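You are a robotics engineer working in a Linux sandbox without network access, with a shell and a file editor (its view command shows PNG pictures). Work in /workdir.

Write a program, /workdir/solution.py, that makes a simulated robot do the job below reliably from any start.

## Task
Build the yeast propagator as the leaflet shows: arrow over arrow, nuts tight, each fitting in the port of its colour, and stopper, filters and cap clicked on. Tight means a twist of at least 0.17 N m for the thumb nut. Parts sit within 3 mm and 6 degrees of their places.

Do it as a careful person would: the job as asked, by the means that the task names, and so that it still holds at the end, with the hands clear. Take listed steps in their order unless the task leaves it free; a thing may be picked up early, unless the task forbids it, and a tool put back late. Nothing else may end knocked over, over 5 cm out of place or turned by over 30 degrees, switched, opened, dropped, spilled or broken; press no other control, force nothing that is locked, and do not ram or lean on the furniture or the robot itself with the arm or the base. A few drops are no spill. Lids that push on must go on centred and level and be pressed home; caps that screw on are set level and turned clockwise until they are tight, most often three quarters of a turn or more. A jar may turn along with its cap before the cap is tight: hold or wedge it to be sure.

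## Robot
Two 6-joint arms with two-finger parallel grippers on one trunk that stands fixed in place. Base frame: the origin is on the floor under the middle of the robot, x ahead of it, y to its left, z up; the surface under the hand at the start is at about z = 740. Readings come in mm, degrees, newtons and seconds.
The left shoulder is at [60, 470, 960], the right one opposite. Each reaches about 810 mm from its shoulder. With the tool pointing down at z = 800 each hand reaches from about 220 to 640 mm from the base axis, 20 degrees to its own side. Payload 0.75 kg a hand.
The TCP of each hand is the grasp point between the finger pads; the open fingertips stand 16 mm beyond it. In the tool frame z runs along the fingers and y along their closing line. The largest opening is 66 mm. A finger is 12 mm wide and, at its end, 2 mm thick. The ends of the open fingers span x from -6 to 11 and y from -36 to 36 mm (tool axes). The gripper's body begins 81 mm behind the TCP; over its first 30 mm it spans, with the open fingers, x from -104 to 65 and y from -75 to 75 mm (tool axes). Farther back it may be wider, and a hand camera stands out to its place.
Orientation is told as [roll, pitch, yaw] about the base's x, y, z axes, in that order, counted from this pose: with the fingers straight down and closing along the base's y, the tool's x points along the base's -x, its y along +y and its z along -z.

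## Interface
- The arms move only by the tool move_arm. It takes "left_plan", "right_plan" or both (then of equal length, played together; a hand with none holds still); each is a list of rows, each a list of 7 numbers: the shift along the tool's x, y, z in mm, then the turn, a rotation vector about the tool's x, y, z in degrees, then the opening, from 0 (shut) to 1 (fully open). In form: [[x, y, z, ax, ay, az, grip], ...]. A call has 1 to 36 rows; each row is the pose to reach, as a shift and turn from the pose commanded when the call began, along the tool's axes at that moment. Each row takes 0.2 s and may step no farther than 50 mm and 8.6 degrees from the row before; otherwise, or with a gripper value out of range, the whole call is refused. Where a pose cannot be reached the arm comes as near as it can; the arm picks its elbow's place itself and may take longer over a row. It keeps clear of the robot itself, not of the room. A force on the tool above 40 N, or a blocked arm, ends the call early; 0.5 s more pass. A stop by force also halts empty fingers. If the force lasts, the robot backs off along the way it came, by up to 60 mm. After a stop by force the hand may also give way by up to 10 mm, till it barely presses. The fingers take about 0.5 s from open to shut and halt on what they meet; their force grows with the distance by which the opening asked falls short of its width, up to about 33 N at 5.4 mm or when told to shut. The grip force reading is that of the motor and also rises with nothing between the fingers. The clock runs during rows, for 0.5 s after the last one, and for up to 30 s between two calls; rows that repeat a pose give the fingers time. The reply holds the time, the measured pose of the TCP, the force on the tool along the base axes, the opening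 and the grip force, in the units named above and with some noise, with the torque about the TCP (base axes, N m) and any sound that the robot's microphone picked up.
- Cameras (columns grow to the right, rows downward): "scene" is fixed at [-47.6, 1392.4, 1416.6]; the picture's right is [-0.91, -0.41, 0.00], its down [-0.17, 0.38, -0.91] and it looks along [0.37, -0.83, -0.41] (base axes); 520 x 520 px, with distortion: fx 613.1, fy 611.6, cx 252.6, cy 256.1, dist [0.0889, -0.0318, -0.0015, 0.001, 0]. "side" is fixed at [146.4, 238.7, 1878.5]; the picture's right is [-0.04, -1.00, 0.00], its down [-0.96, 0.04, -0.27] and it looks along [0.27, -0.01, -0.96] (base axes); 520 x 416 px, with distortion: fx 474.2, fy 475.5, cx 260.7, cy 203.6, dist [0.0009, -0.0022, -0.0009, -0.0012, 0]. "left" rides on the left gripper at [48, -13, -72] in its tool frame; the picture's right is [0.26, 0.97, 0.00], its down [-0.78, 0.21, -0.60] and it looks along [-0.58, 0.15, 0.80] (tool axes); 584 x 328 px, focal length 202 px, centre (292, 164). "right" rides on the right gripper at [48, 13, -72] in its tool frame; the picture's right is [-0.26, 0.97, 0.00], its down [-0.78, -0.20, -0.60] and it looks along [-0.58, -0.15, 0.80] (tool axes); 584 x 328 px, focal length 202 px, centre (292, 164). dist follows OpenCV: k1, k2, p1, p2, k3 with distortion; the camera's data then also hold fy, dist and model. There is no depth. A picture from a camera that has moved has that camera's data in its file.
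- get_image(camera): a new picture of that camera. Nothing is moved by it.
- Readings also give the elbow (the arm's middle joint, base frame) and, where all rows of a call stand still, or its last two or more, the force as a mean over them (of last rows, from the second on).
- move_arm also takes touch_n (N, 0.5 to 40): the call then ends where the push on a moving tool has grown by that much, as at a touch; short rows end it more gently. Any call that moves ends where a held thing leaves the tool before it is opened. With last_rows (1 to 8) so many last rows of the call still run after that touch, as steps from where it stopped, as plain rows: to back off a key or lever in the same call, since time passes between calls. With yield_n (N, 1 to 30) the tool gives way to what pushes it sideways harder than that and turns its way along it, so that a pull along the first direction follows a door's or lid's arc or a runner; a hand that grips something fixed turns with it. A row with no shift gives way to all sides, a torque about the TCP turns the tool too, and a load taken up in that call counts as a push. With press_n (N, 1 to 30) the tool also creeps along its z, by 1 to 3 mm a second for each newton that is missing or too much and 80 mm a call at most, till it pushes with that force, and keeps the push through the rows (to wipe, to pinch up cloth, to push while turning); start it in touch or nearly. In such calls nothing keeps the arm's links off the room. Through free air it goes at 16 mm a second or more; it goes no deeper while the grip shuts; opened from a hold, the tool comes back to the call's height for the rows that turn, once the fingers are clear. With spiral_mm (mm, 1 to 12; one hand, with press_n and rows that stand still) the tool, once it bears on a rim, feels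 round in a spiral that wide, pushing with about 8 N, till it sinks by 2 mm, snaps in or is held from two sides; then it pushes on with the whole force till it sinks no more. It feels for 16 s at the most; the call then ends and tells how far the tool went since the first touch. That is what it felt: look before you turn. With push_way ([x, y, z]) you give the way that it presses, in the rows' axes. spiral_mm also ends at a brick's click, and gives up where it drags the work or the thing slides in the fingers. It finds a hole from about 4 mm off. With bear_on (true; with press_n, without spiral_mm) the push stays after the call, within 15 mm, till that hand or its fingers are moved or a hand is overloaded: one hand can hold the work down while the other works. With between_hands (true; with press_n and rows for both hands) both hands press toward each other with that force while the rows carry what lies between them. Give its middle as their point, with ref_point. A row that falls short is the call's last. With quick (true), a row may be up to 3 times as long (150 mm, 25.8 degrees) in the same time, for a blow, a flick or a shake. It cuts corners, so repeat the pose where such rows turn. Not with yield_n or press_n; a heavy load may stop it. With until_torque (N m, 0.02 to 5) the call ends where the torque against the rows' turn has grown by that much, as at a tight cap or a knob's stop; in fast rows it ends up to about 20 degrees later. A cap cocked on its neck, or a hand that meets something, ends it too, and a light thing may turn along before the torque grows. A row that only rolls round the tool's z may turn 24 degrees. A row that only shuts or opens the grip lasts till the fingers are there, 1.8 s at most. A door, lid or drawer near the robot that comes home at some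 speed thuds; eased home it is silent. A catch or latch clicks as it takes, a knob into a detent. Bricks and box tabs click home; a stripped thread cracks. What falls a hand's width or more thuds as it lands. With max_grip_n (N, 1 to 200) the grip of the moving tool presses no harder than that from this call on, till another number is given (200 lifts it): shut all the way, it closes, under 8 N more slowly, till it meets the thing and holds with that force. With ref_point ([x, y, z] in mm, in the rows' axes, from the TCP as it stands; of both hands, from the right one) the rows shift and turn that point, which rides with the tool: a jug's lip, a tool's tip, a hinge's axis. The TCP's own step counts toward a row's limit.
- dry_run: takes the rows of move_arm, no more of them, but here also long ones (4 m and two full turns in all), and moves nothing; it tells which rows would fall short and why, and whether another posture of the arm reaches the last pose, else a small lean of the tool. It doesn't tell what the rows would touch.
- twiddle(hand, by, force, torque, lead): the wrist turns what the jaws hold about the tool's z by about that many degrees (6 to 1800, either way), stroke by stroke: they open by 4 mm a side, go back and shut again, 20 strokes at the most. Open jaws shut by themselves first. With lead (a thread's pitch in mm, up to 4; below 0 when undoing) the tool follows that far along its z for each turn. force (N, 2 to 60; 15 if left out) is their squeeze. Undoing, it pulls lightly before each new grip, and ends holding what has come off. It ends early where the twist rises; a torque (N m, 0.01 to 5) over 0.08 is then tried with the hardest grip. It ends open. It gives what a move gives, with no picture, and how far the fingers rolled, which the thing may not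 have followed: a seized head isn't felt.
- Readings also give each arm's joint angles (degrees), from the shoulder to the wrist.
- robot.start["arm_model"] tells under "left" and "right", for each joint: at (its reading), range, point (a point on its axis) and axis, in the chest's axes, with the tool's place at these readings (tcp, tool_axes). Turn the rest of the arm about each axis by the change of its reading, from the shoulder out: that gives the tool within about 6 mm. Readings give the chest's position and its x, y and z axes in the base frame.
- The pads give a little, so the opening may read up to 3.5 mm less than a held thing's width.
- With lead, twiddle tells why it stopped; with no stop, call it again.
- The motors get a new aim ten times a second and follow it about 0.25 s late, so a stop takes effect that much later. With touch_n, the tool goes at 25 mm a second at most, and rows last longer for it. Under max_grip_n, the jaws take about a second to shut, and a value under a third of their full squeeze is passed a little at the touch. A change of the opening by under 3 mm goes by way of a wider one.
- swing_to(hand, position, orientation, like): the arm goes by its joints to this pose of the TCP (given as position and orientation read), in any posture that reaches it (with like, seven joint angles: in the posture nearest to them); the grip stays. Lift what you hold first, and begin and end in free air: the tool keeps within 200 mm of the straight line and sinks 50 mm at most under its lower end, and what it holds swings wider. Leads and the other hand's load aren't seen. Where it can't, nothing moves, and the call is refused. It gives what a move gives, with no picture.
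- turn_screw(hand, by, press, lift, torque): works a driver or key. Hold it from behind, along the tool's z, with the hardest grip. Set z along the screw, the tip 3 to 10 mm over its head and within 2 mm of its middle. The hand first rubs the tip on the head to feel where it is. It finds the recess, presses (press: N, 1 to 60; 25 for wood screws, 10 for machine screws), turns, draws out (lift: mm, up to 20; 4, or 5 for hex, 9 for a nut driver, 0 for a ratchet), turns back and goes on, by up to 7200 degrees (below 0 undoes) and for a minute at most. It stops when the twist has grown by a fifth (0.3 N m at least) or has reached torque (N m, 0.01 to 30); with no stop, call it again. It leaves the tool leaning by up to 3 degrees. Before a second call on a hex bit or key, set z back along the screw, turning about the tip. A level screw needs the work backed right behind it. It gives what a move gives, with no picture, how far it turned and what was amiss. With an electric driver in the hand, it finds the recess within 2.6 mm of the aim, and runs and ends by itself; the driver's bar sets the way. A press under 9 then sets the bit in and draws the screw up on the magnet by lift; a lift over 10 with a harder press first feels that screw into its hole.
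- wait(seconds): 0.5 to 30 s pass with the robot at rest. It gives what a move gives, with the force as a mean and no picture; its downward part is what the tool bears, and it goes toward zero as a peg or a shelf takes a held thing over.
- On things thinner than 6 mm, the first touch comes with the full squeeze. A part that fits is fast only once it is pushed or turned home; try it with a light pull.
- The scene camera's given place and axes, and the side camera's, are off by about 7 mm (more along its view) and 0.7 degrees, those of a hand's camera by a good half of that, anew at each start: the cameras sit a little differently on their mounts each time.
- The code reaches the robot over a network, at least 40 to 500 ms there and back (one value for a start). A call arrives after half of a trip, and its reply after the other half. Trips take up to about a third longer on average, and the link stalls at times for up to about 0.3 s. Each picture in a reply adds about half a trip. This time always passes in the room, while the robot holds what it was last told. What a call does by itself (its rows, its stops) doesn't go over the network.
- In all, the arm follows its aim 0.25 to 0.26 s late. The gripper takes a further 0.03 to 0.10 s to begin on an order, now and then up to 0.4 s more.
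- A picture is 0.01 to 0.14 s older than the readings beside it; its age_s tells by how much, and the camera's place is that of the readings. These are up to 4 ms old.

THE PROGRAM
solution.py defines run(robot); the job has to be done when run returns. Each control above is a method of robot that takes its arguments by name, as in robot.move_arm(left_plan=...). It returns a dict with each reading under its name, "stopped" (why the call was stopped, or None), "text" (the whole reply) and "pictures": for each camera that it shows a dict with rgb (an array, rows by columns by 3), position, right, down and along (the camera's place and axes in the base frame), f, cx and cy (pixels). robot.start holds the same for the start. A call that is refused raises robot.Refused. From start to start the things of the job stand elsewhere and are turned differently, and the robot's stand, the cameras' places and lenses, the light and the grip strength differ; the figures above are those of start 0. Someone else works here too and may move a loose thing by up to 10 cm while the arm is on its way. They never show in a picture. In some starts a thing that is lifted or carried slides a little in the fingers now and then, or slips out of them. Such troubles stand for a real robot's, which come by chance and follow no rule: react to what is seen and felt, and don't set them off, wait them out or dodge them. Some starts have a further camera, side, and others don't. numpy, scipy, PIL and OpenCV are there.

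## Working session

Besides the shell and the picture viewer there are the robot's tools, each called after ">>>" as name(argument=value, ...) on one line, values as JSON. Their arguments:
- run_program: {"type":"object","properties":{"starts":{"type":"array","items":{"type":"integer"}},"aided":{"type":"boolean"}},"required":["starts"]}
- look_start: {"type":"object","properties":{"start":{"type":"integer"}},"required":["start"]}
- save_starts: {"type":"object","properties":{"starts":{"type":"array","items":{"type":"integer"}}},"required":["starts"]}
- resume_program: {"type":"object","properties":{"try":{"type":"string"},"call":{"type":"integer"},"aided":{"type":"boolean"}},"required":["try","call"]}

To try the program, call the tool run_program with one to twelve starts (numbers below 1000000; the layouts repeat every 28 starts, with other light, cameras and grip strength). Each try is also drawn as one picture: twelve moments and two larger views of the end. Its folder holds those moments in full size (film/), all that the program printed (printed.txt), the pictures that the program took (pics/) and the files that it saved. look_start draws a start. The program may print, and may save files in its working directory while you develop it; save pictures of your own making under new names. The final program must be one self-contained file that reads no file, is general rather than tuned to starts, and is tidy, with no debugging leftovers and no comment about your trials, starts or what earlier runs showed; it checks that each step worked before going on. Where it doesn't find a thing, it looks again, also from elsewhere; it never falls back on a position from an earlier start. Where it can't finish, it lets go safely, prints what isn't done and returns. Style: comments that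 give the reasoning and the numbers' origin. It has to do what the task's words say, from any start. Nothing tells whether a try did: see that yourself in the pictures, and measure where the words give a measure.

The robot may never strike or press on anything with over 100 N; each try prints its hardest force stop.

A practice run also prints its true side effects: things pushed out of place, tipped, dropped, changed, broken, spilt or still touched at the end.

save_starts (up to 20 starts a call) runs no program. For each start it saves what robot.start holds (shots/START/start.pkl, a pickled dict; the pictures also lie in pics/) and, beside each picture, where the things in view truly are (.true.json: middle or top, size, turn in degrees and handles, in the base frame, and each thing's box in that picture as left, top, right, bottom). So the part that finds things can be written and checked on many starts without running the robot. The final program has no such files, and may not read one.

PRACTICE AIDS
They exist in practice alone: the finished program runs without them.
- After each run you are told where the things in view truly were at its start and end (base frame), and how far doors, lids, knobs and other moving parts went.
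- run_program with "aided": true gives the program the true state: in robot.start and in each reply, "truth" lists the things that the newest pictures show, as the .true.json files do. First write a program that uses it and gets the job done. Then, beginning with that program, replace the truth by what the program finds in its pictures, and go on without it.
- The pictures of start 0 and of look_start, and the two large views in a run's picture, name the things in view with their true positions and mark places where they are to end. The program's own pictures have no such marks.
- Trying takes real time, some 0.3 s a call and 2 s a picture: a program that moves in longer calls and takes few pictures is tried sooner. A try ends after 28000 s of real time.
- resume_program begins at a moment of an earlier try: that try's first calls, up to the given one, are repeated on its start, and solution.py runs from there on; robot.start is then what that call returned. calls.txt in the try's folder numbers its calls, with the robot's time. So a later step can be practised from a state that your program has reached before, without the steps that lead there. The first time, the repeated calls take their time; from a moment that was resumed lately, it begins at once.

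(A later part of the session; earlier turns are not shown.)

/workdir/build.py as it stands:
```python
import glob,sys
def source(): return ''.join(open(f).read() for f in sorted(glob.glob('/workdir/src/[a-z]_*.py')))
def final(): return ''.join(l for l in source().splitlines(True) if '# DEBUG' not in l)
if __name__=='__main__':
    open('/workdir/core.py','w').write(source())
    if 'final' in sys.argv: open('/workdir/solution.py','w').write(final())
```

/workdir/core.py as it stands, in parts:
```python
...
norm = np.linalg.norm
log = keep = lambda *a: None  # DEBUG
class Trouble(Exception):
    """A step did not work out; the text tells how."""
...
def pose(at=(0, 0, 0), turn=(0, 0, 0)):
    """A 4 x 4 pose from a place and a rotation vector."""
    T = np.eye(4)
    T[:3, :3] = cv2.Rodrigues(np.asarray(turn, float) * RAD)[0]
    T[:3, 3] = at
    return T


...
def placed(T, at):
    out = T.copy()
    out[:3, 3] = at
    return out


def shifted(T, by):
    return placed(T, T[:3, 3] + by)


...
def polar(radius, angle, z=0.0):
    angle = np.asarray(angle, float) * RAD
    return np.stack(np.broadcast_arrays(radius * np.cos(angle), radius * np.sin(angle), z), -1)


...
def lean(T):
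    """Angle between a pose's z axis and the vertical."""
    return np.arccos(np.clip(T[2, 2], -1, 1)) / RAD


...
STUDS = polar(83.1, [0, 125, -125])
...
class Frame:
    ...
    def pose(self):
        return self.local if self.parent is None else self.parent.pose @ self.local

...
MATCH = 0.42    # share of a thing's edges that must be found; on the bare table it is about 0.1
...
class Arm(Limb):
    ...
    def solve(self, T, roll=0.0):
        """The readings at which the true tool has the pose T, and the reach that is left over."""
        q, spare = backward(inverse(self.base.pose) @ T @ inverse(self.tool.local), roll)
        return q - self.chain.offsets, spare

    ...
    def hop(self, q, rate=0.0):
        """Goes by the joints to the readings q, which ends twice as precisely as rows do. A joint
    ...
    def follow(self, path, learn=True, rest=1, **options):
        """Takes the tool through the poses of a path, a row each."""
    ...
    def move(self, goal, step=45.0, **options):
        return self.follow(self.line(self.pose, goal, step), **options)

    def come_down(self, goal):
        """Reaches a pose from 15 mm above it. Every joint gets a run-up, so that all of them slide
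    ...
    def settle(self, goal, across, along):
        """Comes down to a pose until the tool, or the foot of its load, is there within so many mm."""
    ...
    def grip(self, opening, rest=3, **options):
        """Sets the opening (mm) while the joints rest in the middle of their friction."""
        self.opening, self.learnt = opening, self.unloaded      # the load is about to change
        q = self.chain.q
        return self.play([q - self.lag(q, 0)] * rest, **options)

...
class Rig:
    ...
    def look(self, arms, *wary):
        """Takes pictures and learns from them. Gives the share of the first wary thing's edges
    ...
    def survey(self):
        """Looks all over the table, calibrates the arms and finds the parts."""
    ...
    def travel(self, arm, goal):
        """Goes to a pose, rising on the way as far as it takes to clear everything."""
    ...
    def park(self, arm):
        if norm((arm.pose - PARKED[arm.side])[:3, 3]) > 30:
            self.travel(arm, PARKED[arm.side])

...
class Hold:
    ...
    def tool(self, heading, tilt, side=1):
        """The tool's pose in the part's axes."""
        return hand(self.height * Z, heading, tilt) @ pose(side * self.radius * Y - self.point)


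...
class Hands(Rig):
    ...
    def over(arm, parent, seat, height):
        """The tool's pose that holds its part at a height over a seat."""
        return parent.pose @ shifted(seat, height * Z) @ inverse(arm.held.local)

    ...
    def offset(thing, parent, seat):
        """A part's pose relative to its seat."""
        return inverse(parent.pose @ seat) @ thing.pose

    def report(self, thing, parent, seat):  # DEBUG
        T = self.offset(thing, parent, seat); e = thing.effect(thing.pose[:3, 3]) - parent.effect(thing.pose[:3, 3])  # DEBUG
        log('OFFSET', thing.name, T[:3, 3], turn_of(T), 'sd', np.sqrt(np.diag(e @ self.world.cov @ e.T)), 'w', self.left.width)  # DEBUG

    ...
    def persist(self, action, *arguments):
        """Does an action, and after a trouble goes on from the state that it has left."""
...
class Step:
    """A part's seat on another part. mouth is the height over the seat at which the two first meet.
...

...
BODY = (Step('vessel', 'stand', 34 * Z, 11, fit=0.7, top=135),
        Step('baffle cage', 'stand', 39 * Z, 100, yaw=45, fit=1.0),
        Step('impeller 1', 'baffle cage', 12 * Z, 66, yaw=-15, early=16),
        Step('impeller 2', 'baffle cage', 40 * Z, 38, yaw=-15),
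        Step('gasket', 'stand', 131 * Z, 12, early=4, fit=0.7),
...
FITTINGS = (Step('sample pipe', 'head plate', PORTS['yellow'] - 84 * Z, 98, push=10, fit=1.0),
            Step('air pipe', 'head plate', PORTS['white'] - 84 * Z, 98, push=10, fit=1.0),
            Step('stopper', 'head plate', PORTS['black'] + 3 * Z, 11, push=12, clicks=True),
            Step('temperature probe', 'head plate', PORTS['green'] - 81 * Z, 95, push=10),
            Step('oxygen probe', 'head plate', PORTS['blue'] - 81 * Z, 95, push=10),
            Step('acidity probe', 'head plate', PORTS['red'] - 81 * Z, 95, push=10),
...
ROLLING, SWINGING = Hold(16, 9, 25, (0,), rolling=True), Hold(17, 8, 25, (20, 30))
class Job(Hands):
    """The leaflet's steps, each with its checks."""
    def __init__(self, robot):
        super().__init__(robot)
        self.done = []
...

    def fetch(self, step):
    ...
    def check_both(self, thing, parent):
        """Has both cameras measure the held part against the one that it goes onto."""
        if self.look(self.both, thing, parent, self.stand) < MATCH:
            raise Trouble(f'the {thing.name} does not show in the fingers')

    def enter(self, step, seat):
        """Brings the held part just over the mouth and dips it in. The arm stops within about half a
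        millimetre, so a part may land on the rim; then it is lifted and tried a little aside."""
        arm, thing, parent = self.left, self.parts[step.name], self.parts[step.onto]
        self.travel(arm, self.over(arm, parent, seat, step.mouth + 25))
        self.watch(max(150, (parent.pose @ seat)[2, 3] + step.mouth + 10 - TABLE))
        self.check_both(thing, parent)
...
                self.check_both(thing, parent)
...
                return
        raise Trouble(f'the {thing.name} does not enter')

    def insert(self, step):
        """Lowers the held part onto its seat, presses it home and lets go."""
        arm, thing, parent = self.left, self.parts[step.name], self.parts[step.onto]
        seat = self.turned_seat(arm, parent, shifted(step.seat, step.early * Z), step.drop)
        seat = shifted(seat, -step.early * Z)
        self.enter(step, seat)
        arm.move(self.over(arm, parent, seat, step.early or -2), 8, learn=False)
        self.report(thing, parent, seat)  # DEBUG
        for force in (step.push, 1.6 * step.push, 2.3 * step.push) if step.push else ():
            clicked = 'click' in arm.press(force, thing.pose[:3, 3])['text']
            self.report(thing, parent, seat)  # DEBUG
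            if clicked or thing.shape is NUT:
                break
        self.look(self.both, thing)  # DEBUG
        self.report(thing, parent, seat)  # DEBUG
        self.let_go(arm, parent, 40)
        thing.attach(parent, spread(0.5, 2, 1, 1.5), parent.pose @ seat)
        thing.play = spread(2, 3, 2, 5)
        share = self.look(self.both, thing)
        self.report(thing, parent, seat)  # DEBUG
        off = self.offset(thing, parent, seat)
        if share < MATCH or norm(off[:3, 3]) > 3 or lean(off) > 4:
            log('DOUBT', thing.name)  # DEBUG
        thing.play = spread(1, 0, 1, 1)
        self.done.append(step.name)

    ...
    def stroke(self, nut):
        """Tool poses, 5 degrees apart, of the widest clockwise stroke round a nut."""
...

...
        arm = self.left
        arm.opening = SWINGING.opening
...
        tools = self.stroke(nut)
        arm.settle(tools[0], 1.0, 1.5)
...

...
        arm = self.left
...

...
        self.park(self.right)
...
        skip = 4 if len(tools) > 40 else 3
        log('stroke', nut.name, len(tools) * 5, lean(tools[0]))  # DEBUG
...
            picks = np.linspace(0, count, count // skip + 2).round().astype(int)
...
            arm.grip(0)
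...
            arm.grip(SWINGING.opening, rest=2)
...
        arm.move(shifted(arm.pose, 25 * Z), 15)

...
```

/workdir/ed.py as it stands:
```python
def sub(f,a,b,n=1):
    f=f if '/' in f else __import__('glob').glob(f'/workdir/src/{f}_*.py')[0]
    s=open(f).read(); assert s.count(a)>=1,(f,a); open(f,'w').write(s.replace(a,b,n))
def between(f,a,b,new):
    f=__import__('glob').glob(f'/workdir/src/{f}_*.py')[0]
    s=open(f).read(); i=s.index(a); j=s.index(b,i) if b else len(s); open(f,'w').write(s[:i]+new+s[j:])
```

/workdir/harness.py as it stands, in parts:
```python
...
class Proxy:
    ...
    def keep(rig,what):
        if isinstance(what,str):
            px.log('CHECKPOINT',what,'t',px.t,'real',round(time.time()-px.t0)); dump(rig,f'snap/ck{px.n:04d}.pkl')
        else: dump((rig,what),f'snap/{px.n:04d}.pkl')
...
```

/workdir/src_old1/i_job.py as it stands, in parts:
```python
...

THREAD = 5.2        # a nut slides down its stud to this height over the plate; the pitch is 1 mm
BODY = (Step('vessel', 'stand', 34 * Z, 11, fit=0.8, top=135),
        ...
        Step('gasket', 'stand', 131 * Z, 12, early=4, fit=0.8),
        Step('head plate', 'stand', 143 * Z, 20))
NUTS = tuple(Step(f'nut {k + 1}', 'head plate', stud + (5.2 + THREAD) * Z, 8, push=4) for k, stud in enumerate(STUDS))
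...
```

>>> resume_program(try="021_start8", call=509)

```text
start 8: the program ran to its end; ended at 948 s after 128 calls; force stops 0; side effects: yp nut0 is still touched; yp nut0 does not stay where it was left; picture: runs/031_start8/film.png
truly, at the start (base frame, mm): propagator stand middle [522.0, 145.0, 821.0], turned -92.0 degrees; culture vessel middle [370.0, 364.0, 792.0], turned -90.0 degrees; baffle cage middle [335.0, -11.0, 782.0], turned -93.0 degrees; impeller middle [316.0, -123.0, 754.0], turned -90.0 degrees; impeller middle [295.0, -259.0, 754.0], turned -87.0 degrees; vessel gasket middle [354.0, 573.0, 746.0], turned -105.0 degrees; head plate middle [559.0, 429.0, 754.0], turned -92.0 degrees; acidity probe middle [648.0, -17.0, 820.0], turned -93.0 degrees; oxygen probe middle [646.0, -63.0, 820.0], turned -93.0 degrees; temperature probe middle [643.0, -109.0, 820.0], turned -93.0 degrees; air pipe middle [641.0, -155.0, 815.0], turned -93.0 degrees; sample pipe middle [639.0, -201.0, 815.0], turned -93.0 degrees; exhaust condenser middle [636.0, -247.0, 867.0], turned -93.0 degrees; thumb nut middle [402.0, -111.0, 752.0], turned -4.0 degrees; thumb nut middle [401.0, -212.0, 752.0], turned -27.0 degrees; thumb nut middle [385.0, -272.0, 752.0], turned 18.0 degrees
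truly, at the end (base frame, mm): propagator stand middle [522.0, 145.0, 821.0], turned -91.0 degrees; culture vessel middle [522.0, 144.0, 826.0], turned -89.0 degrees; baffle cage middle [523.0, 143.0, 821.0], turned -91.0 degrees; impeller middle [523.0, 144.0, 805.0], turned -31.0 degrees; impeller middle [523.0, 143.0, 833.0], turned -31.0 degrees; head plate middle [522.0, 144.0, 897.0], turned -92.0 degrees; acidity probe middle [648.0, -17.0, 820.0], turned -93.0 degrees; oxygen probe middle [646.0, -63.0, 820.0], turned -93.0 degrees; temperature probe middle [643.0, -109.0, 820.0], turned -93.0 degrees; air pipe middle [641.0, -155.0, 815.0], turned -93.0 degrees; sample pipe middle [639.0, -201.0, 815.0], turned -93.0 degrees; exhaust condenser middle [636.0, -247.0, 867.0], turned -93.0 degrees; thumb nut middle [474.0, 77.0, 917.0], turned 15.0 degrees; thumb nut middle [605.0, 143.0, 902.0], turned 120.0 degrees; thumb nut middle [476.0, 214.0, 902.0], turned 154.0 degrees; air filter middle [525.0, 2.0, 756.0], turned -64.0 degrees
```

```bash
cd /workdir && ./lg 031 | grep -v ' [lr] off\|down left' | cut -c1-170 | head -70
```

```text
 509 seat nut 3 .07
 509 travel left 902.83 20 21
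 510 watch 190
 510 travel right 0 20 47
 513 look lr head plate:0.89 stand:0.81 nut 3:0.67 cap:0.16
 517 look lr head plate:0.89 stand:0.82 nut 3:0.72 cap:0.11
 517 heading -40.34 seat yaw -160.7
 520 PECK [-.05 1.46 7.21] [.43 1.06 5.6] F 6.3
 523 PECK [.42 .2 7.91] [.6 .14 5.47] F 6.7
 526 PECK [.62 -1.16 7.13] [.91 -1.36 6.23] F 6.5
 529 PECK [.02 -1.2 7.38] [.13 -1.4 5.99] F 3.4
 532 PECK [.27 -.26 7.33] [.32 -.17 4.95] F 4.6
 535 PECK [1.91 .48 7.93] [2.24 .55 5.95] F 5.6
 538 PECK [.41 -.44 7.71] [.52 -.2 5.1] F 5.3
 541 PECK [.87 .99 7.78] [-.24 .84 1.99] F 1.6
 544 PECK [-1.11 -.06 7.35] [-.6 1.05 2.69] F 1.9
 547 PECK [-.78 .46 7.6] [-.39 .07 5.] F 1.0
 550 PECK [.3 .09 6.73] [.73 .32 5.18] F 5.6
 553 PECK [-.4 -.72 8.29] [.31 -.39 5.38] F 7.0
 557 look lr head plate:0.89 stand:0.79 nut 3:0.7 cap:0.12
 557 OFFSET nut 3 [1.56 .8 10.82] [.12 .26 -.19] w 24.1
 560 PECK [-.34 .32 7.22] [-.69 1.19 1.98] F 2.3
 563 PECK [1.62 .43 7.03] [1.57 -.1 6.52] F 1.4
 566 PECK [-.69 -.48 7.56] [.26 -.83 5.32] F 8.2
 569 PECK [-.75 .34 7.6] [-.58 .54 5.17] F .1
 572 PECK [.11 -.6 7.89] [-.26 .56 1.56] F .8
 575 PECK [-.49 .86 6.92] [-.2 .66 5.47] F .9
 578 PECK [.78 .02 7.61] [1.35 -.62 4.47] F 8.6
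 581 PECK [-.4 .65 7.23] [-.03 .43 5.23] F 3.6
 584 PECK [-.35 1.22 7.58] [-.04 .93 3.56] F 2.2
 587 PECK [-.82 .62 7.86] [-.33 .43 2.85] F 2.7
 590 PECK [.58 -1. 7.18] [.11 .24 2.] F 1.4
 593 PECK [-.61 -.46 7.24] [.16 .4 2.19] F 1.9
 597 look lr head plate:0.89 stand:0.8 nut 3:0.71 cap:0.08
 597 OFFSET nut 3 [.37 -.61 11.14] [-.69 -.62 -.21] w 24.1
 600 PECK [.06 -.13 6.97] [-.22 .64 1.53] F 1.1
 603 PECK [-.38 .92 7.9] [-.04 .65 1.98] F 1.6
 606 PECK [1.56 -.17 6.82] [1.46 -.09 5.22] F 5.4
 609 PECK [.06 .93 7.41] [.03 1.12 3.13] F 1.5
 612 PECK [.38 -.73 7.41] [.93 -.77 5.] F 6.9
 615 PECK [.75 .33 7.64] [.16 .43 2.38] F 2.5
 618 PECK [.46 .77 7.45] [.61 1.18 5.43] F 1.1
 621 PECK [-.53 .6 7.42] [-.56 -.06 2.27] F .8
 624 PECK [-.44 -.93 7.53] [-.26 -.03 2.46] F 1.6
 627 PECK [1.25 -.74 7.84] [.59 .58 5.64] F 1.4
 630 PECK [-.02 .23 8.04] [-.48 -.5 6.23] F .6
 633 PECK [.54 -.24 6.82] [.02 .47 1.28] F .9
 637 look lr head plate:0.9 stand:0.81 nut 3:0.72 cap:0.11
 637 OFFSET nut 3 [-.7 .25 11.41] [.12 .12 -.4] w 24.1
 637 END t 947.3 real 268
```

>>> resume_program(try="030_start8", call=623)

```text
start 8: the program ran to its end; ended at 1462 s after 315 calls; force stops 0; side effects: none; picture: runs/032_start8/film.png
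truly, at the start (base frame, mm): propagator stand middle [522.0, 145.0, 821.0], turned -92.0 degrees; culture vessel middle [370.0, 364.0, 792.0], turned -90.0 degrees; baffle cage middle [335.0, -11.0, 782.0], turned -93.0 degrees; impeller middle [316.0, -123.0, 754.0], turned -90.0 degrees; impeller middle [295.0, -259.0, 754.0], turned -87.0 degrees; vessel gasket middle [354.0, 573.0, 746.0], turned -105.0 degrees; head plate middle [559.0, 429.0, 754.0], turned -92.0 degrees; acidity probe middle [648.0, -17.0, 820.0], turned -93.0 degrees; oxygen probe middle [646.0, -63.0, 820.0], turned -93.0 degrees; temperature probe middle [643.0, -109.0, 820.0], turned -93.0 degrees; air pipe middle [641.0, -155.0, 815.0], turned -93.0 degrees; sample pipe middle [639.0, -201.0, 815.0], turned -93.0 degrees; exhaust condenser middle [636.0, -247.0, 867.0], turned -93.0 degrees; thumb nut middle [402.0, -111.0, 752.0], turned -4.0 degrees; thumb nut middle [401.0, -212.0, 752.0], turned -27.0 degrees; thumb nut middle [385.0, -272.0, 752.0], turned 18.0 degrees
truly, at the end (base frame, mm): propagator stand middle [523.0, 146.0, 821.0], turned -93.0 degrees; culture vessel middle [523.0, 145.0, 826.0], turned -91.0 degrees; baffle cage middle [524.0, 144.0, 821.0], turned -93.0 degrees; impeller middle [524.0, 145.0, 805.0], turned -33.0 degrees; impeller middle [524.0, 144.0, 833.0], turned -33.0 degrees; vessel gasket middle [524.0, 146.0, 877.0], turned -167.0 degrees; head plate middle [523.0, 145.0, 897.0], turned -93.0 degrees; acidity probe middle [648.0, -17.0, 820.0], turned -93.0 degrees; oxygen probe middle [646.0, -63.0, 820.0], turned -93.0 degrees; temperature probe middle [643.0, -109.0, 820.0], turned -93.0 degrees; air pipe middle [641.0, -155.0, 815.0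], turned -93.0 degrees; sample pipe middle [639.0, -201.0, 815.0], turned -93.0 degrees; exhaust condenser middle [636.0, -247.0, 867.0], turned -93.0 degrees; thumb nut middle [472.0, 81.0, 901.0], turned -34.0 degrees; thumb nut middle [606.0, 142.0, 901.0], turned 14.0 degrees; thumb nut middle [479.0, 217.0, 901.0], turned 45.0 degrees
```

```bash
cd /workdir && ./lg 032 | grep -v ' [lr] off\|down left\|travel' | cut -c1-170 | head -150
```

```text
 626 look l head plate:0.87 stand:0.75 nut 3:0.91
 644 TURN nut 3 stop .09 total 300 G 22.3 step 20
 644 tw [2 2 0 3 6 0 4 3 2 3 6 7 6 3 4]
 644 lag [0 4 2 2 2 -1 3 3 3 5 3 4 3 3 1]
 644 walk [0 0 1 1 1 1 1 1 2 2 1 1 1 1 1]
 657 TURN nut 3 stop .09 total 480 G 22.1 step 20
 657 tw [4 -3 4 4 4 4 4 11 10]
 657 lag [2 1 5 3 3 1 2 3 7]
 657 walk [0 1 1 2 2 2 2 3 3]
 660 look l head plate:0.91 nut 3:0.93
 660 OFFSET nut 3 [-. . .59] [. . .] w 37.5
 660 OFFSET head plate [.18 -.55 1.17] [.07 -.11 .21] w 37.5
 660 stand [522.73 150.45 740.] [-. -. -1.2]
 660 CHECKPOINT turned t 1040.1 real 226
 663 look l head plate:0.94 nut 2:0.94
 681 TURN nut 2 stop .09 total 300 G 22.1 step 20
 681 tw [3 3 6 4 2 2 -2 0 0 4 2 2 3 5 3]
 681 lag [4 2 5 1 -1 3 1 1 2 -1 1 4 2 2 2]
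 681 walk [0 0 0 0 0 0 0 0 0 0 0 1 0 0 0]
 692 TURN nut 2 stop .09 total 440 G 21.6 step 20
 692 tw [6 2 2 4 8 6 13]
 692 lag [4 4 1 4 4 8 7]
 692 walk [0 0 1 1 1 1 2]
 695 look l head plate:0.86 stand:0.82 nut 2:0.94
 695 OFFSET nut 2 [-. -. .42] [. . .] w 37.2
 695 OFFSET head plate [.19 -.6 1.12] [-.06 -.2 .24] w 37.2
 695 stand [522.44 150.49 740.] [-. -. -1.2]
 695 CHECKPOINT turned t 1097.6 real 377
 697 look l head plate:0.87 nut 1:0.89
 705 TURN nut 1 stop .09 total 100 G 22.2 step 20
 705 tw [-6 -9 -7 -13 -5]
 705 lag [-10 -7 -2 -3 1]
 705 walk [0 0 0 1 1]
 713 TURN nut 1 stop .09 total 200 G 22.2 step 20
 713 tw [-10 -9 -7 -5 -10]
 713 lag [-9 -7 -1 -1 0]
 713 walk [0 1 1 1 2]
 721 TURN nut 1 stop .09 total 300 G 21.9 step 20
 721 tw [-5 -12 -12 -3 -11]
 721 lag [-10 -6 -2 -1 3]
 721 walk [0 0 1 1 1]
 729 TURN nut 1 stop .09 total 400 G 22.0 step 20
 729 tw [-4 -7 -11 -13 -4]
 729 lag [-8 -7 -5 1 5]
 729 walk [0 1 1 1 1]
 734 TURN nut 1 stop .09 total 440 G 22.1 step 20
 734 tw [10 11]
 734 lag [-1 9]
 734 walk [0 0]
 737 look l head plate:0.9 nut 1:0.88
 737 OFFSET nut 1 [-. . .51] [. . .] w 37.0
 737 OFFSET head plate [.31 -.56 1.04] [-.12 -.04 .24] w 37.0
 737 stand [521.81 150.61 740.] [-. -. -1.21]
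 737 CHECKPOINT turned t 1161.2 real 513
 739 look l head plate:0.86 stand:0.7 nut 3:0.94
 747 TURN nut 3 stop .16 total 30 G 22.1 step 10
 747 tw [19 12 28]
 747 lag [13 7 17]
 747 walk [1 1 0]
 750 look l head plate:0.88 stand:0.85 nut 3:0.92
 750 OFFSET nut 3 [-. . .2] [. . .] w 37.0
 750 OFFSET head plate [.4 -.66 .8] [-.15 -.21 .19] w 37.0
 750 stand [522.5 150.1 740.] [-. -. -1.16]
 750 CHECKPOINT turned t 1181.3 real 534
 752 look l head plate:0.92 nut 2:0.88
 758 TURN nut 2 stop .16 total 30 G 21.9 step 10
 758 tw [8 16 26]
 758 lag [6 13 18]
 758 walk [0 0 0]
 761 look l head plate:0.96 nut 2:0.93
 761 OFFSET nut 2 [-. -. .] [. . .] w 36.9
 761 OFFSET head plate [.46 -.48 .92] [-.18 -.06 .17] w 36.9
 761 stand [522.97 150.13 740.] [-. -. -1.17]
 761 CHECKPOINT turned t 1196.1 real 552
 763 look l head plate:0.87 nut 1:0.91
 768 TURN nut 1 stop .16 total 20 G 21.9 step 10
 768 tw [14 19]
 768 lag [1 7]
 768 walk [1 2]
 771 look l head plate:0.89 nut 1:0.89
 771 OFFSET nut 1 [-. . .28] [. . .] w 37.1
 771 OFFSET head plate [.39 -.35 .95] [-.11 .02 .18] w 37.1
 771 stand [522.25 150.53 740.] [-. -. -1.26]
 771 CHECKPOINT turned t 1210.4 real 567
 773 look l head plate:0.89 stand:0.73 nut 3:0.92
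 782 TURN nut 3 stop .45 total 60 G 22.7 step 10
 782 tw [21 6 25 31 9 18]
 782 lag [14 3 19 24 3 9]
 782 walk [0 1 1 0 3 4]
 785 look l head plate:0.9 stand:0.88 nut 3:0.93
 785 OFFSET nut 3 [. -. -.11] [. . .] w 36.9
 785 OFFSET head plate [.33 -.4 .81] [-.1 -.03 .21] w 36.9
 785 stand [522.69 150.41 740.] [-. -. -1.27]
 785 CHECKPOINT turned t 1232.1 real 595
 787 look l head plate:0.91 nut 2:0.92
 797 TURN nut 2 stop .45 total 70 G 21.7 step 10
 797 tw [28 19 14 30 29 8 23]
 797 lag [17 12 9 23 17 8 11]
 797 walk [0 0 0 1 2 4 6]
 800 look l head plate:0.9 nut 2:0.91
 800 OFFSET nut 2 [. . -.2] [. . .] w 37.9
 800 OFFSET head plate [.33 -.41 .94] [-.15 -.01 .21] w 37.9
 800 stand [522.56 150.49 740.] [-. -. -1.26]
 800 CHECKPOINT turned t 1253.6 real 627
 802 look l head plate:0.87 nut 1:0.86
 817 TURN nut 1 stop .45 total 100 G 21.5 step 10
 817 tw [8 14 26 15 15 6 24 14 9 18]
 817 lag [-1 5 14 6 10 6 17 15 10 13]
 817 walk [1 1 1 1 0 2 2 1 1 3]
 830 TURN nut 1 stop .45 total 200 G 22.5 step 10
 830 tw [18 3 22 18 11 8 15 15 11 18]
 830 lag [5 2 10 10 11 7 14 17 11 15]
 830 walk [1 1 0 1 2 2 1 2 1 1]
 843 TURN nut 1 stop .45 total 300 G 22.0 step 10
 843 tw [19 19 20 15 11 8 13 17 16 15]
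 843 lag [6 4 5 11 7 9 13 15 14 14]
 843 walk [1 0 1 0 0 1 1 1 1 1]
 856 TURN nut 1 stop .45 total 400 G 21.7 step 10
 856 tw [25 11 10 24 14 9 16 16 10 8]
 856 lag [9 0 5 11 9 6 15 17 13 13]
 856 walk [1 1 1 1 1 2 2 2 1 1]
 869 TURN nut 1 stop .45 total 500 G 21.8 step 10
 869 tw [26 16 5 27 17 8 7 21 13 11]
 869 lag [6 3 3 10 13 10 8 17 13 13]
 869 walk [1 1 1 1 1 1 2 1 1 1]
 882 TURN nut 1 stop .45 total 600 G 22.0 step 10
 882 tw [22 16 8 21 25 13 5 20 13 16]
 882 lag [6 5 1 12 13 9 9 18 15 12]
 882 walk [1 1 0 0 1 2 1 1 1 1]
 895 TURN nut 1 stop .45 total 700 G 22.2 step 10
 895 tw [23 16 1 25 17 13 4 21 10 4]
 895 lag [7 4 0 13 13 10 8 18 13 10]
 895 walk [1 2 0 0 1 1 1 1 1 1]
 908 TURN nut 1 stop .45 total 800 G 21.6 step 10
 908 tw [23 18 9 19 23 9 10 14 14 13]
 908 lag [5 5 1 10 13 8 10 17 14 12]
 908 walk [1 1 0 1 1 2 2 1 2 2]
 921 TURN nut 1 stop .45 total 900 G 22.6 step 10
 921 tw [18 24 9 13 16 16 14 21 19 6]
 921 lag [5 10 1 10 12 11 11 16 16 15]
 921 walk [0 1 0 1 1 1 1 1 2 1]
 934 TURN nut 1 stop .45 total 1000 G 21.8 step 10
 934 tw [24 23 12 19 22 15 11 11 20 8]
 934 lag [3 8 3 7 13 11 8 13 18 14]
 934 walk [1 1 0 1 1 2 2 1 2 1]
 938 look l head plate:0.87 nut 1:0.88
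 938 OFFSET nut 1 [-. . .18] [. . .] w 37.2
 938 OFFSET head plate [.47 -.41 .93] [. .05 .18] w 37.2
 938 stand [523.15 150.65 740.] [-. -. -1.91]
 938 CHECKPOINT turned t 1462.0 real 1001
```

```bash
cd /workdir && python - <<'E'
from ed import *
between('i','THREAD = 5.2','BODY = (','''# A nut slides 5.7 mm down its stud and meets the plate 6 turns (and mm) later. From there its
# twist rises by 0.01 N m a degree. The weakest grip slips at about 0.24 N m.
FREE_TURNS, SNUG, TIGHT, AMPLY_TIGHT = 5.5, 0.08, 0.17, 0.26
''')
between('i','NUTS = tuple(','FITTINGS = (','''NUTS = tuple(Step(f'nut {k + 1}', 'stand', stud + 154.3 * Z, 5.7, push=4) for k, stud in enumerate(STUDS))
''')
sub('i',"Step('head plate', 'stand', 143 * Z, 20))","Step('head plate', 'stand', 143.8 * Z, 16.5))")
between('i','        for touches in range(8):','    def insert(self','''        for touches in range(20):
            if touches % 5 == 0:
                arm.come_down(self.over(arm, parent, seat, step.mouth + 6))
                self.check_both(thing, parent)
            aim = shifted(seat, polar(0.35 * max(touches - 1, 0) ** 0.5, 137.5 * touches))     # an even spiral
            arm.settle(self.over(arm, parent, aim, step.mouth + 2.5), step.fit, 1.5)
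            before = self.offset(thing, parent, seat)  # DEBUG
            arm.hop(arm.solve(self.over(arm, parent, aim, step.mouth - 4))[0])
            log('PECK', thing.name, touches, (thing.pose - parent.pose @ seat)[:2, 3], self.offset(thing, parent, seat)[2, 3] - step.mouth, 'lean', lean(before), 'F', self.reply['left_wrist_force'][2])  # DEBUG
            if self.offset(thing, parent, seat)[2, 3] < step.mouth - 2:
                return
        raise Trouble(f'the {thing.name} does not enter')

''')
sub('i','''        self.done = []
''','''        self.done = []
        self.turns = {step.name: 0.0 for step in NUTS}
        self.idle = {step.name: [] for step in NUTS}    # what the twist reads while a nut runs freely
''')
between('i','    def run_down(self',None,'''    def reach_nut(self, nut):
        """Brings the open fingers round a nut, to the start of a stroke. Gives the stroke."""
        arm = self.left
        arm.opening = SWINGING.opening
        self.travel(arm, shifted(self.stroke(nut)[0], 25 * Z))
        if self.look([arm], nut, self.stand) < MATCH:
            raise Trouble(f'{nut.name} does not show on its stud')
        self.report(nut, self.stand, placed(nut.local, (*nut.local[:2, 3], 149)))  # DEBUG
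        tools = self.stroke(nut)
        arm.settle(tools[0], 1.0, 1.5)
        return tools

    def turn(self, path):
        """Turns the gripped nut along a path of the tool. Gives the twist that the wrist reads."""
        arm = self.left
        torque = arm.follow(path, learn=False, rest=2, quick=True)['left_wrist_torque']
        # Only the part about the tool's own axis is free of the large joints' friction.
        return np.dot(torque, arm.pose[:3, 2]) / arm.pose[2, 2]

    def run_down(self, step):
        """Spins a nut down its stud until it is half a turn short of the plate."""
        arm, nut = self.left, self.parts[step.name]
        self.park(self.right)
        tools, height = self.reach_nut(nut), nut.local[2, 3]
        skip = 4 if len(tools) > 40 else 3
        log('stroke', nut.name, len(tools) * 5, lean(tools[0]))  # DEBUG
        while (count := min(len(tools) - 1, round((FREE_TURNS - self.turns[nut.name]) * 72))) > 0:
            picks = np.linspace(0, count, count // skip + 2).round().astype(int)
            sunk = height - nut.local[2, 3]
            arm.grip(0)
            self.turns[nut.name] += count / 72
            nut.local = shifted(nut.local, -count / 72 * Z)
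            # The hand aims 1.5 mm low, since the thread only takes under a light push.
            self.idle[nut.name].append(self.turn([shifted(tools[k], -(sunk + k / 72 + 1.5) * Z) for k in picks[1:]]))
            arm.grip(SWINGING.opening, rest=2)
            if count == len(tools) - 1:
                arm.follow([shifted(tools[k], -(sunk + count / 72) * Z) for k in picks[-2::-1]], learn=False, quick=True)
        log('idle', np.array(self.idle[nut.name]))  # DEBUG
        arm.move(shifted(arm.pose, 25 * Z), 15)

    def tighten(self, step, wanted):
        """Turns a nut, a little at a time, until it resists with the wanted twist or the fingers keep
        slipping beyond the twist that counts as tight. Gives the angle that this took."""
        arm, nut = self.left, self.parts[step.name]
        tools, idle = self.reach_nut(nut), np.median(self.idle[nut.name])
        twists, pace = [], 3 if wanted < TIGHT else 2
        while True:
            arm.grip(0, rest=4)
            start = arm.pose - tools[0]
            for k in range(pace, len(tools), pace):
                twists.append(self.turn([tools[k]]) - idle)
                held = twists[-1] > wanted or sum(twist > TIGHT for twist in twists) >= 3
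                # Slipping fingers roll along the nut, and would drag the stand with them.
                if held or norm((arm.pose - tools[k] - start)[:2, 3]) > 3.5:
                    break
            arm.grip(SWINGING.opening, rest=2)
            if held or len(twists) * pace * 5 > 2500:
                break
            arm.follow(tools[k::-3] + tools[:1], learn=False, quick=True)
        log('TIGHTEN', nut.name, wanted, np.round(100 * np.array(twists)).astype(int))  # DEBUG
        arm.move(shifted(arm.pose, 25 * Z), 15)
        if not held:
            raise Trouble(f'{nut.name} does not get tight')
        return len(twists) * pace * 5

    def fasten(self):
        """Puts the nuts on and tightens them by turns, since one alone would lever the plate up."""
        for step in NUTS:
            self.persist(self.mount, step)
            if self.turns[step.name] < FREE_TURNS - 0.01:
                self.persist(self.run_down, step)
                keep(self, 'run down')  # DEBUG
        for wanted in (SNUG, AMPLY_TIGHT):
            for step in NUTS:
                self.persist(self.tighten, step, wanted)
        # One nut may take the load off another, so it goes round until none of them gives any more.
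        for _ in range(3):
            if max([self.persist(self.tighten, step, AMPLY_TIGHT) for step in NUTS]) <= 70:
                self.done.append('tightening')
                keep(self, 'tight')  # DEBUG
                return
        raise Trouble('the nuts do not stay tight')

    def build(self):
        for step in BODY:
            self.persist(self.mount, step)
        hidden = [self.parts[step.name] for step in BODY[1:4]]      # under the plate from now on
        self.world.things = [t for t in self.world.things if t not in hidden]
        if 'tightening' not in self.done:
            self.fasten()
        for step in FITTINGS:
            self.persist(self.mount, step)
        self.park(self.right)
        self.park(self.left)
''')
E
python build.py && cat > exp4.py <<'E'
import core as c
def main(robot,job):
    if job is None:
        job=c.Job(robot); job.survey(); c.keep(job,'survey')
    else:
        job.reply=robot.start
        if not hasattr(job,'turns') and 'nut 3' in job.done and 'tightening' not in job.done: job.done.append('tightening')
    job.build()
E
cat > solution.py <<'E'
import sys; sys.path.insert(0,'/workdir')
import harness, exp4
def run(robot): harness.run(robot,exp4.main,('032_start8',938))
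E
ls runs/032_start8/snap | tail -3
```

```text
ck0785.pkl
ck0800.pkl
ck0938.pkl
```

>>> resume_program(try="032_start8", call=938)

```text
start 8: the program ran to its end; ended at 1677 s after 115 calls; force stops 1, the hardest at 52 N; side effects: none; picture: runs/033_start8/film.png
truly, at the start (base frame, mm): propagator stand middle [522.0, 145.0, 821.0], turned -92.0 degrees; culture vessel middle [370.0, 364.0, 792.0], turned -90.0 degrees; baffle cage middle [335.0, -11.0, 782.0], turned -93.0 degrees; impeller middle [316.0, -123.0, 754.0], turned -90.0 degrees; impeller middle [295.0, -259.0, 754.0], turned -87.0 degrees; vessel gasket middle [354.0, 573.0, 746.0], turned -105.0 degrees; head plate middle [559.0, 429.0, 754.0], turned -92.0 degrees; acidity probe middle [648.0, -17.0, 820.0], turned -93.0 degrees; oxygen probe middle [646.0, -63.0, 820.0], turned -93.0 degrees; temperature probe middle [643.0, -109.0, 820.0], turned -93.0 degrees; air pipe middle [641.0, -155.0, 815.0], turned -93.0 degrees; sample pipe middle [639.0, -201.0, 815.0], turned -93.0 degrees; exhaust condenser middle [636.0, -247.0, 867.0], turned -93.0 degrees; thumb nut middle [402.0, -111.0, 752.0], turned -4.0 degrees; thumb nut middle [401.0, -212.0, 752.0], turned -27.0 degrees; thumb nut middle [385.0, -272.0, 752.0], turned 18.0 degrees
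truly, at the end (base frame, mm): propagator stand middle [523.0, 146.0, 821.0], turned -93.0 degrees; culture vessel middle [523.0, 145.0, 826.0], turned -91.0 degrees; baffle cage middle [524.0, 144.0, 821.0], turned -93.0 degrees; impeller middle [524.0, 145.0, 805.0], turned -33.0 degrees; impeller middle [524.0, 144.0, 833.0], turned -33.0 degrees; head plate middle [523.0, 145.0, 897.0], turned -93.0 degrees; acidity probe middle [649.0, -17.0, 820.0], turned -87.0 degrees; oxygen probe middle [647.0, -62.0, 820.0], turned -104.0 degrees; temperature probe middle [643.0, -108.0, 820.0], turned -84.0 degrees; air pipe middle [642.0, -153.0, 815.0], turned -81.0 degrees; sample pipe middle [485.0, 126.0, 864.0], turned 54.0 degrees; exhaust condenser middle [636.0, -246.0, 867.0], turned -108.0 degrees; thumb nut middle [472.0, 81.0, 901.0], turned -34.0 degrees; thumb nut middle [606.0, 142.0, 901.0], turned 14.0 degrees; thumb nut middle [479.0, 217.0, 901.0], turned 45.0 degrees; air filter middle [525.0, 2.0, 756.0], turned -64.0 degrees
the right arm was stopped: stopped (right hand): the force on the tool passed its limit at 52 N (the readings are from after the stop); the commanded pose is now the measured one; trying again
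the air pipe is not where it was; trying again
the air pipe is not where it was; trying again
the air pipe is not where it was; trying again
e(f'the {thing.name} is not where it was')
core.Trouble: the air pipe is not where it was
```

```bash
cd /workdir && ./lg 033 | grep -v ' [lr] off\|down left\|down right\|travel' | cut -c1-170 | head -170
```

```text
 938 choose left sample pipe [inf inf inf inf]
 939 choose right sample pipe [4.95 4.71]
 941 look r sample pipe:0.46
 943 look r sample pipe:0.64
 946 closed right sample pipe 16.7 21.8 at [-.25 .05 -.08]
 948 look r sample pipe:0.96
 948 CHECKPOINT sample pipe t 1486.7 real 26
 950 look r sample pipe:0.96
 953 look lr sample pipe:0.95
 956 look lr sample pipe:0.94
 956 REFUSED swing_to it found no way there; nothing moved
 958 REFUSED swing_to it found no way there; nothing moved
 961 REFUSED swing_to it found no way there; nothing moved
 963 REFUSED swing_to it found no way there; nothing moved
 965 REFUSED swing_to it found no way there; nothing moved
 967 REFUSED swing_to it found no way there; nothing moved
 969 REFUSED swing_to it found no way there; nothing moved
 973 look lr sample pipe:0.94 vessel:0.38
 974 closed left sample pipe 6.9 21.8 at [-2.92 -.23 1.61]
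 978 look lr sample pipe:0.87
 978 CHECKPOINT sample pipe t 1517.1 real 70
 978 seat sample pipe .1
 979 watch 160
 982 look lr stand:0.62 sample pipe:0.93 head plate:0.9
 986 look lr stand:0.63 sample pipe:0.91 head plate:0.89
 989 PECK sample pipe 0 [-1.53 -.91] -4.15 lean .24 F 1.1
 990 OFFSET sample pipe [.07 -.39 -.85] [-. .04 .21] w 6.8
 991 press 10 dq [-.1 -.09 . .38 .45 -.09] F [4.7 -4.0 15.2] at [481.14 135.55 939.03]
 991 OFFSET sample pipe [.96 1.83 -.87] [.33 -.3 .04] w 6.8
 992 press 16.0 dq [-.07 -.08 -.03 .3 1.08 .03] F [4.7 -3.3 21.3] at [478.59 137.48 938.22]
 992 OFFSET sample pipe [2.15 7.3 -1.74] [1.26 -.68 -.21] w 6.6
 993 press 23.0 dq [-.04 .03 -.07 .16 .82 .06] F [10.6 -8.6 27.9] at [476.78 138.82 937.1]
 993 OFFSET sample pipe [2.94 11.4 -2.87] [2.02 -.93 -.39] w 6.6
 995 look lr sample pipe:0.25
 995 OFFSET sample pipe [3.18 11.56 -2.12] [2.04 -.97 -.35] w 6.6
 999 look lr sample pipe:0.79
 999 OFFSET sample pipe [.15 -.15 -.99] [.06 -.03 -.03] w 16.8
 999 CHECKPOINT sample pipe t 1547.4 real 124
1000 choose left air pipe [inf inf inf inf]
1001 choose right air pipe [6.0 6.22]
1003 look r air pipe:0.64
1005 look r air pipe:0.73
1006 TEXT swing_to stops so far: 1, the hardest at 52 N | stopped (right hand): the force on the tool passed its limit at 52 N (the readings are from after the stop); the
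1006 TROUBLE Trouble('the right arm was stopped: stopped (right hand): the force on the tool passed its limit at 52 N (the readings are from after the stop); the commande
1007 TEXT wait stops so far: 1, the hardest at 52 N
1008 TEXT move_arm stops so far: 1, the hardest at 52 N
1009 TEXT move_arm stops so far: 1, the hardest at 52 N
1010 TEXT move_arm stops so far: 1, the hardest at 52 N
1010 choose left air pipe [inf inf inf inf]
1010 choose right air pipe [6.03 6.26]
1011 TEXT move_arm stops so far: 1, the hardest at 52 N
1012 look r 
1012 TROUBLE Trouble('the air pipe is not where it was')
1013 TEXT wait stops so far: 1, the hardest at 52 N
1014 TEXT move_arm stops so far: 1, the hardest at 52 N
1015 TEXT move_arm stops so far: 1, the hardest at 52 N
1016 TEXT move_arm stops so far: 1, the hardest at 52 N
1018 TEXT move_arm stops so far: 1, the hardest at 52 N
1020 TEXT move_arm stops so far: 1, the hardest at 52 N
1021 locate rack [[.37 .29] [.48 .7] [.28 .38]]
1021 CHECKPOINT air pipe t 1600.4 real 165
1022 TEXT move_arm stops so far: 1, the hardest at 52 N
1022 choose left air pipe [inf inf inf inf]
1022 choose right air pipe [6.07 6.29]
1023 TEXT move_arm stops so far: 1, the hardest at 52 N
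1024 look r 
1024 TROUBLE Trouble('the air pipe is not where it was')
1025 TEXT wait stops so far: 1, the hardest at 52 N
1026 TEXT move_arm stops so far: 1, the hardest at 52 N
1027 TEXT move_arm stops so far: 1, the hardest at 52 N
1028 TEXT move_arm stops so far: 1, the hardest at 52 N
1029 TEXT move_arm stops so far: 1, the hardest at 52 N
1031 TEXT move_arm stops so far: 1, the hardest at 52 N
1033 TEXT move_arm stops so far: 1, the hardest at 52 N
1034 locate rack [[.39 .31] [.5 .73] [.29 .36]]
1034 CHECKPOINT air pipe t 1631.4 real 187
1035 TEXT move_arm stops so far: 1, the hardest at 52 N
1035 choose left air pipe [inf inf inf inf]
1035 choose right air pipe [6.06 6.29]
1036 TEXT move_arm stops so far: 1, the hardest at 52 N
1037 look r air pipe:0.54
1038 TEXT move_arm stops so far: 1, the hardest at 52 N
1039 look r air pipe:0.32 oxygen probe:0.09 condenser:0.38
1039 TROUBLE Trouble('the air pipe is not where it was')
1040 TEXT wait stops so far: 1, the hardest at 52 N
1041 TEXT move_arm stops so far: 1, the hardest at 52 N
1042 TEXT move_arm stops so far: 1, the hardest at 52 N
1043 TEXT move_arm stops so far: 1, the hardest at 52 N
1045 TEXT move_arm stops so far: 1, the hardest at 52 N
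1047 TEXT move_arm stops so far: 1, the hardest at 52 N
1048 locate rack [[.39 .32] [.51 .69] [.29 .37]]
1048 CHECKPOINT air pipe t 1663.1 real 214
1049 TEXT move_arm stops so far: 1, the hardest at 52 N
1049 choose left air pipe [inf inf inf inf]
1049 choose right air pipe [6.05 6.27]
1050 TEXT move_arm stops so far: 1, the hardest at 52 N
1051 look r air pipe:0.51
1052 TEXT move_arm stops so far: 1, the hardest at 52 N
1053 look r air pipe:0.24 oxygen probe:0.17
1053 TROUBLE Trouble('the air pipe is not where it was')
1053 Traceback (most recent call last):
 File "/workdir/harness.py", line 59, in run
 try: main(px,job)
 ~~~~^^^^^^^^
 File "/workdir/exp4.py", line 8, in main
 job.build()
 ~~~~~~~~~^^
 File "/workdir/core.py", line 1771, in build
 self.persist(self.mount, step)
 ~~~~~~~~~~~~^^^^^^^^^^^^^^^^^^
 File "/workdir/core.py", line 1495, in persist
 return action(*arguments)
 File "/workdir/core.py", line 1660, in mount
 self.fetch(step)
 ~~~~~~~~~~^^^^^^
 File "/workdir/core.py", line 1584, in fetch
 return self.take(right, thing, giving, other_tool, lift)
 ~~~~~~~~~^^^^^^^^^^^^^^^^^^^^^^^^^^^^^^^^^^^^^^^^
 File "/workdir/core.py", line 1404, in take
 raise Trouble(f'the {thing.name} is not where it was')
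core.Trouble: the air pipe is not where it was

1053 END t 1676.7 real 226
```

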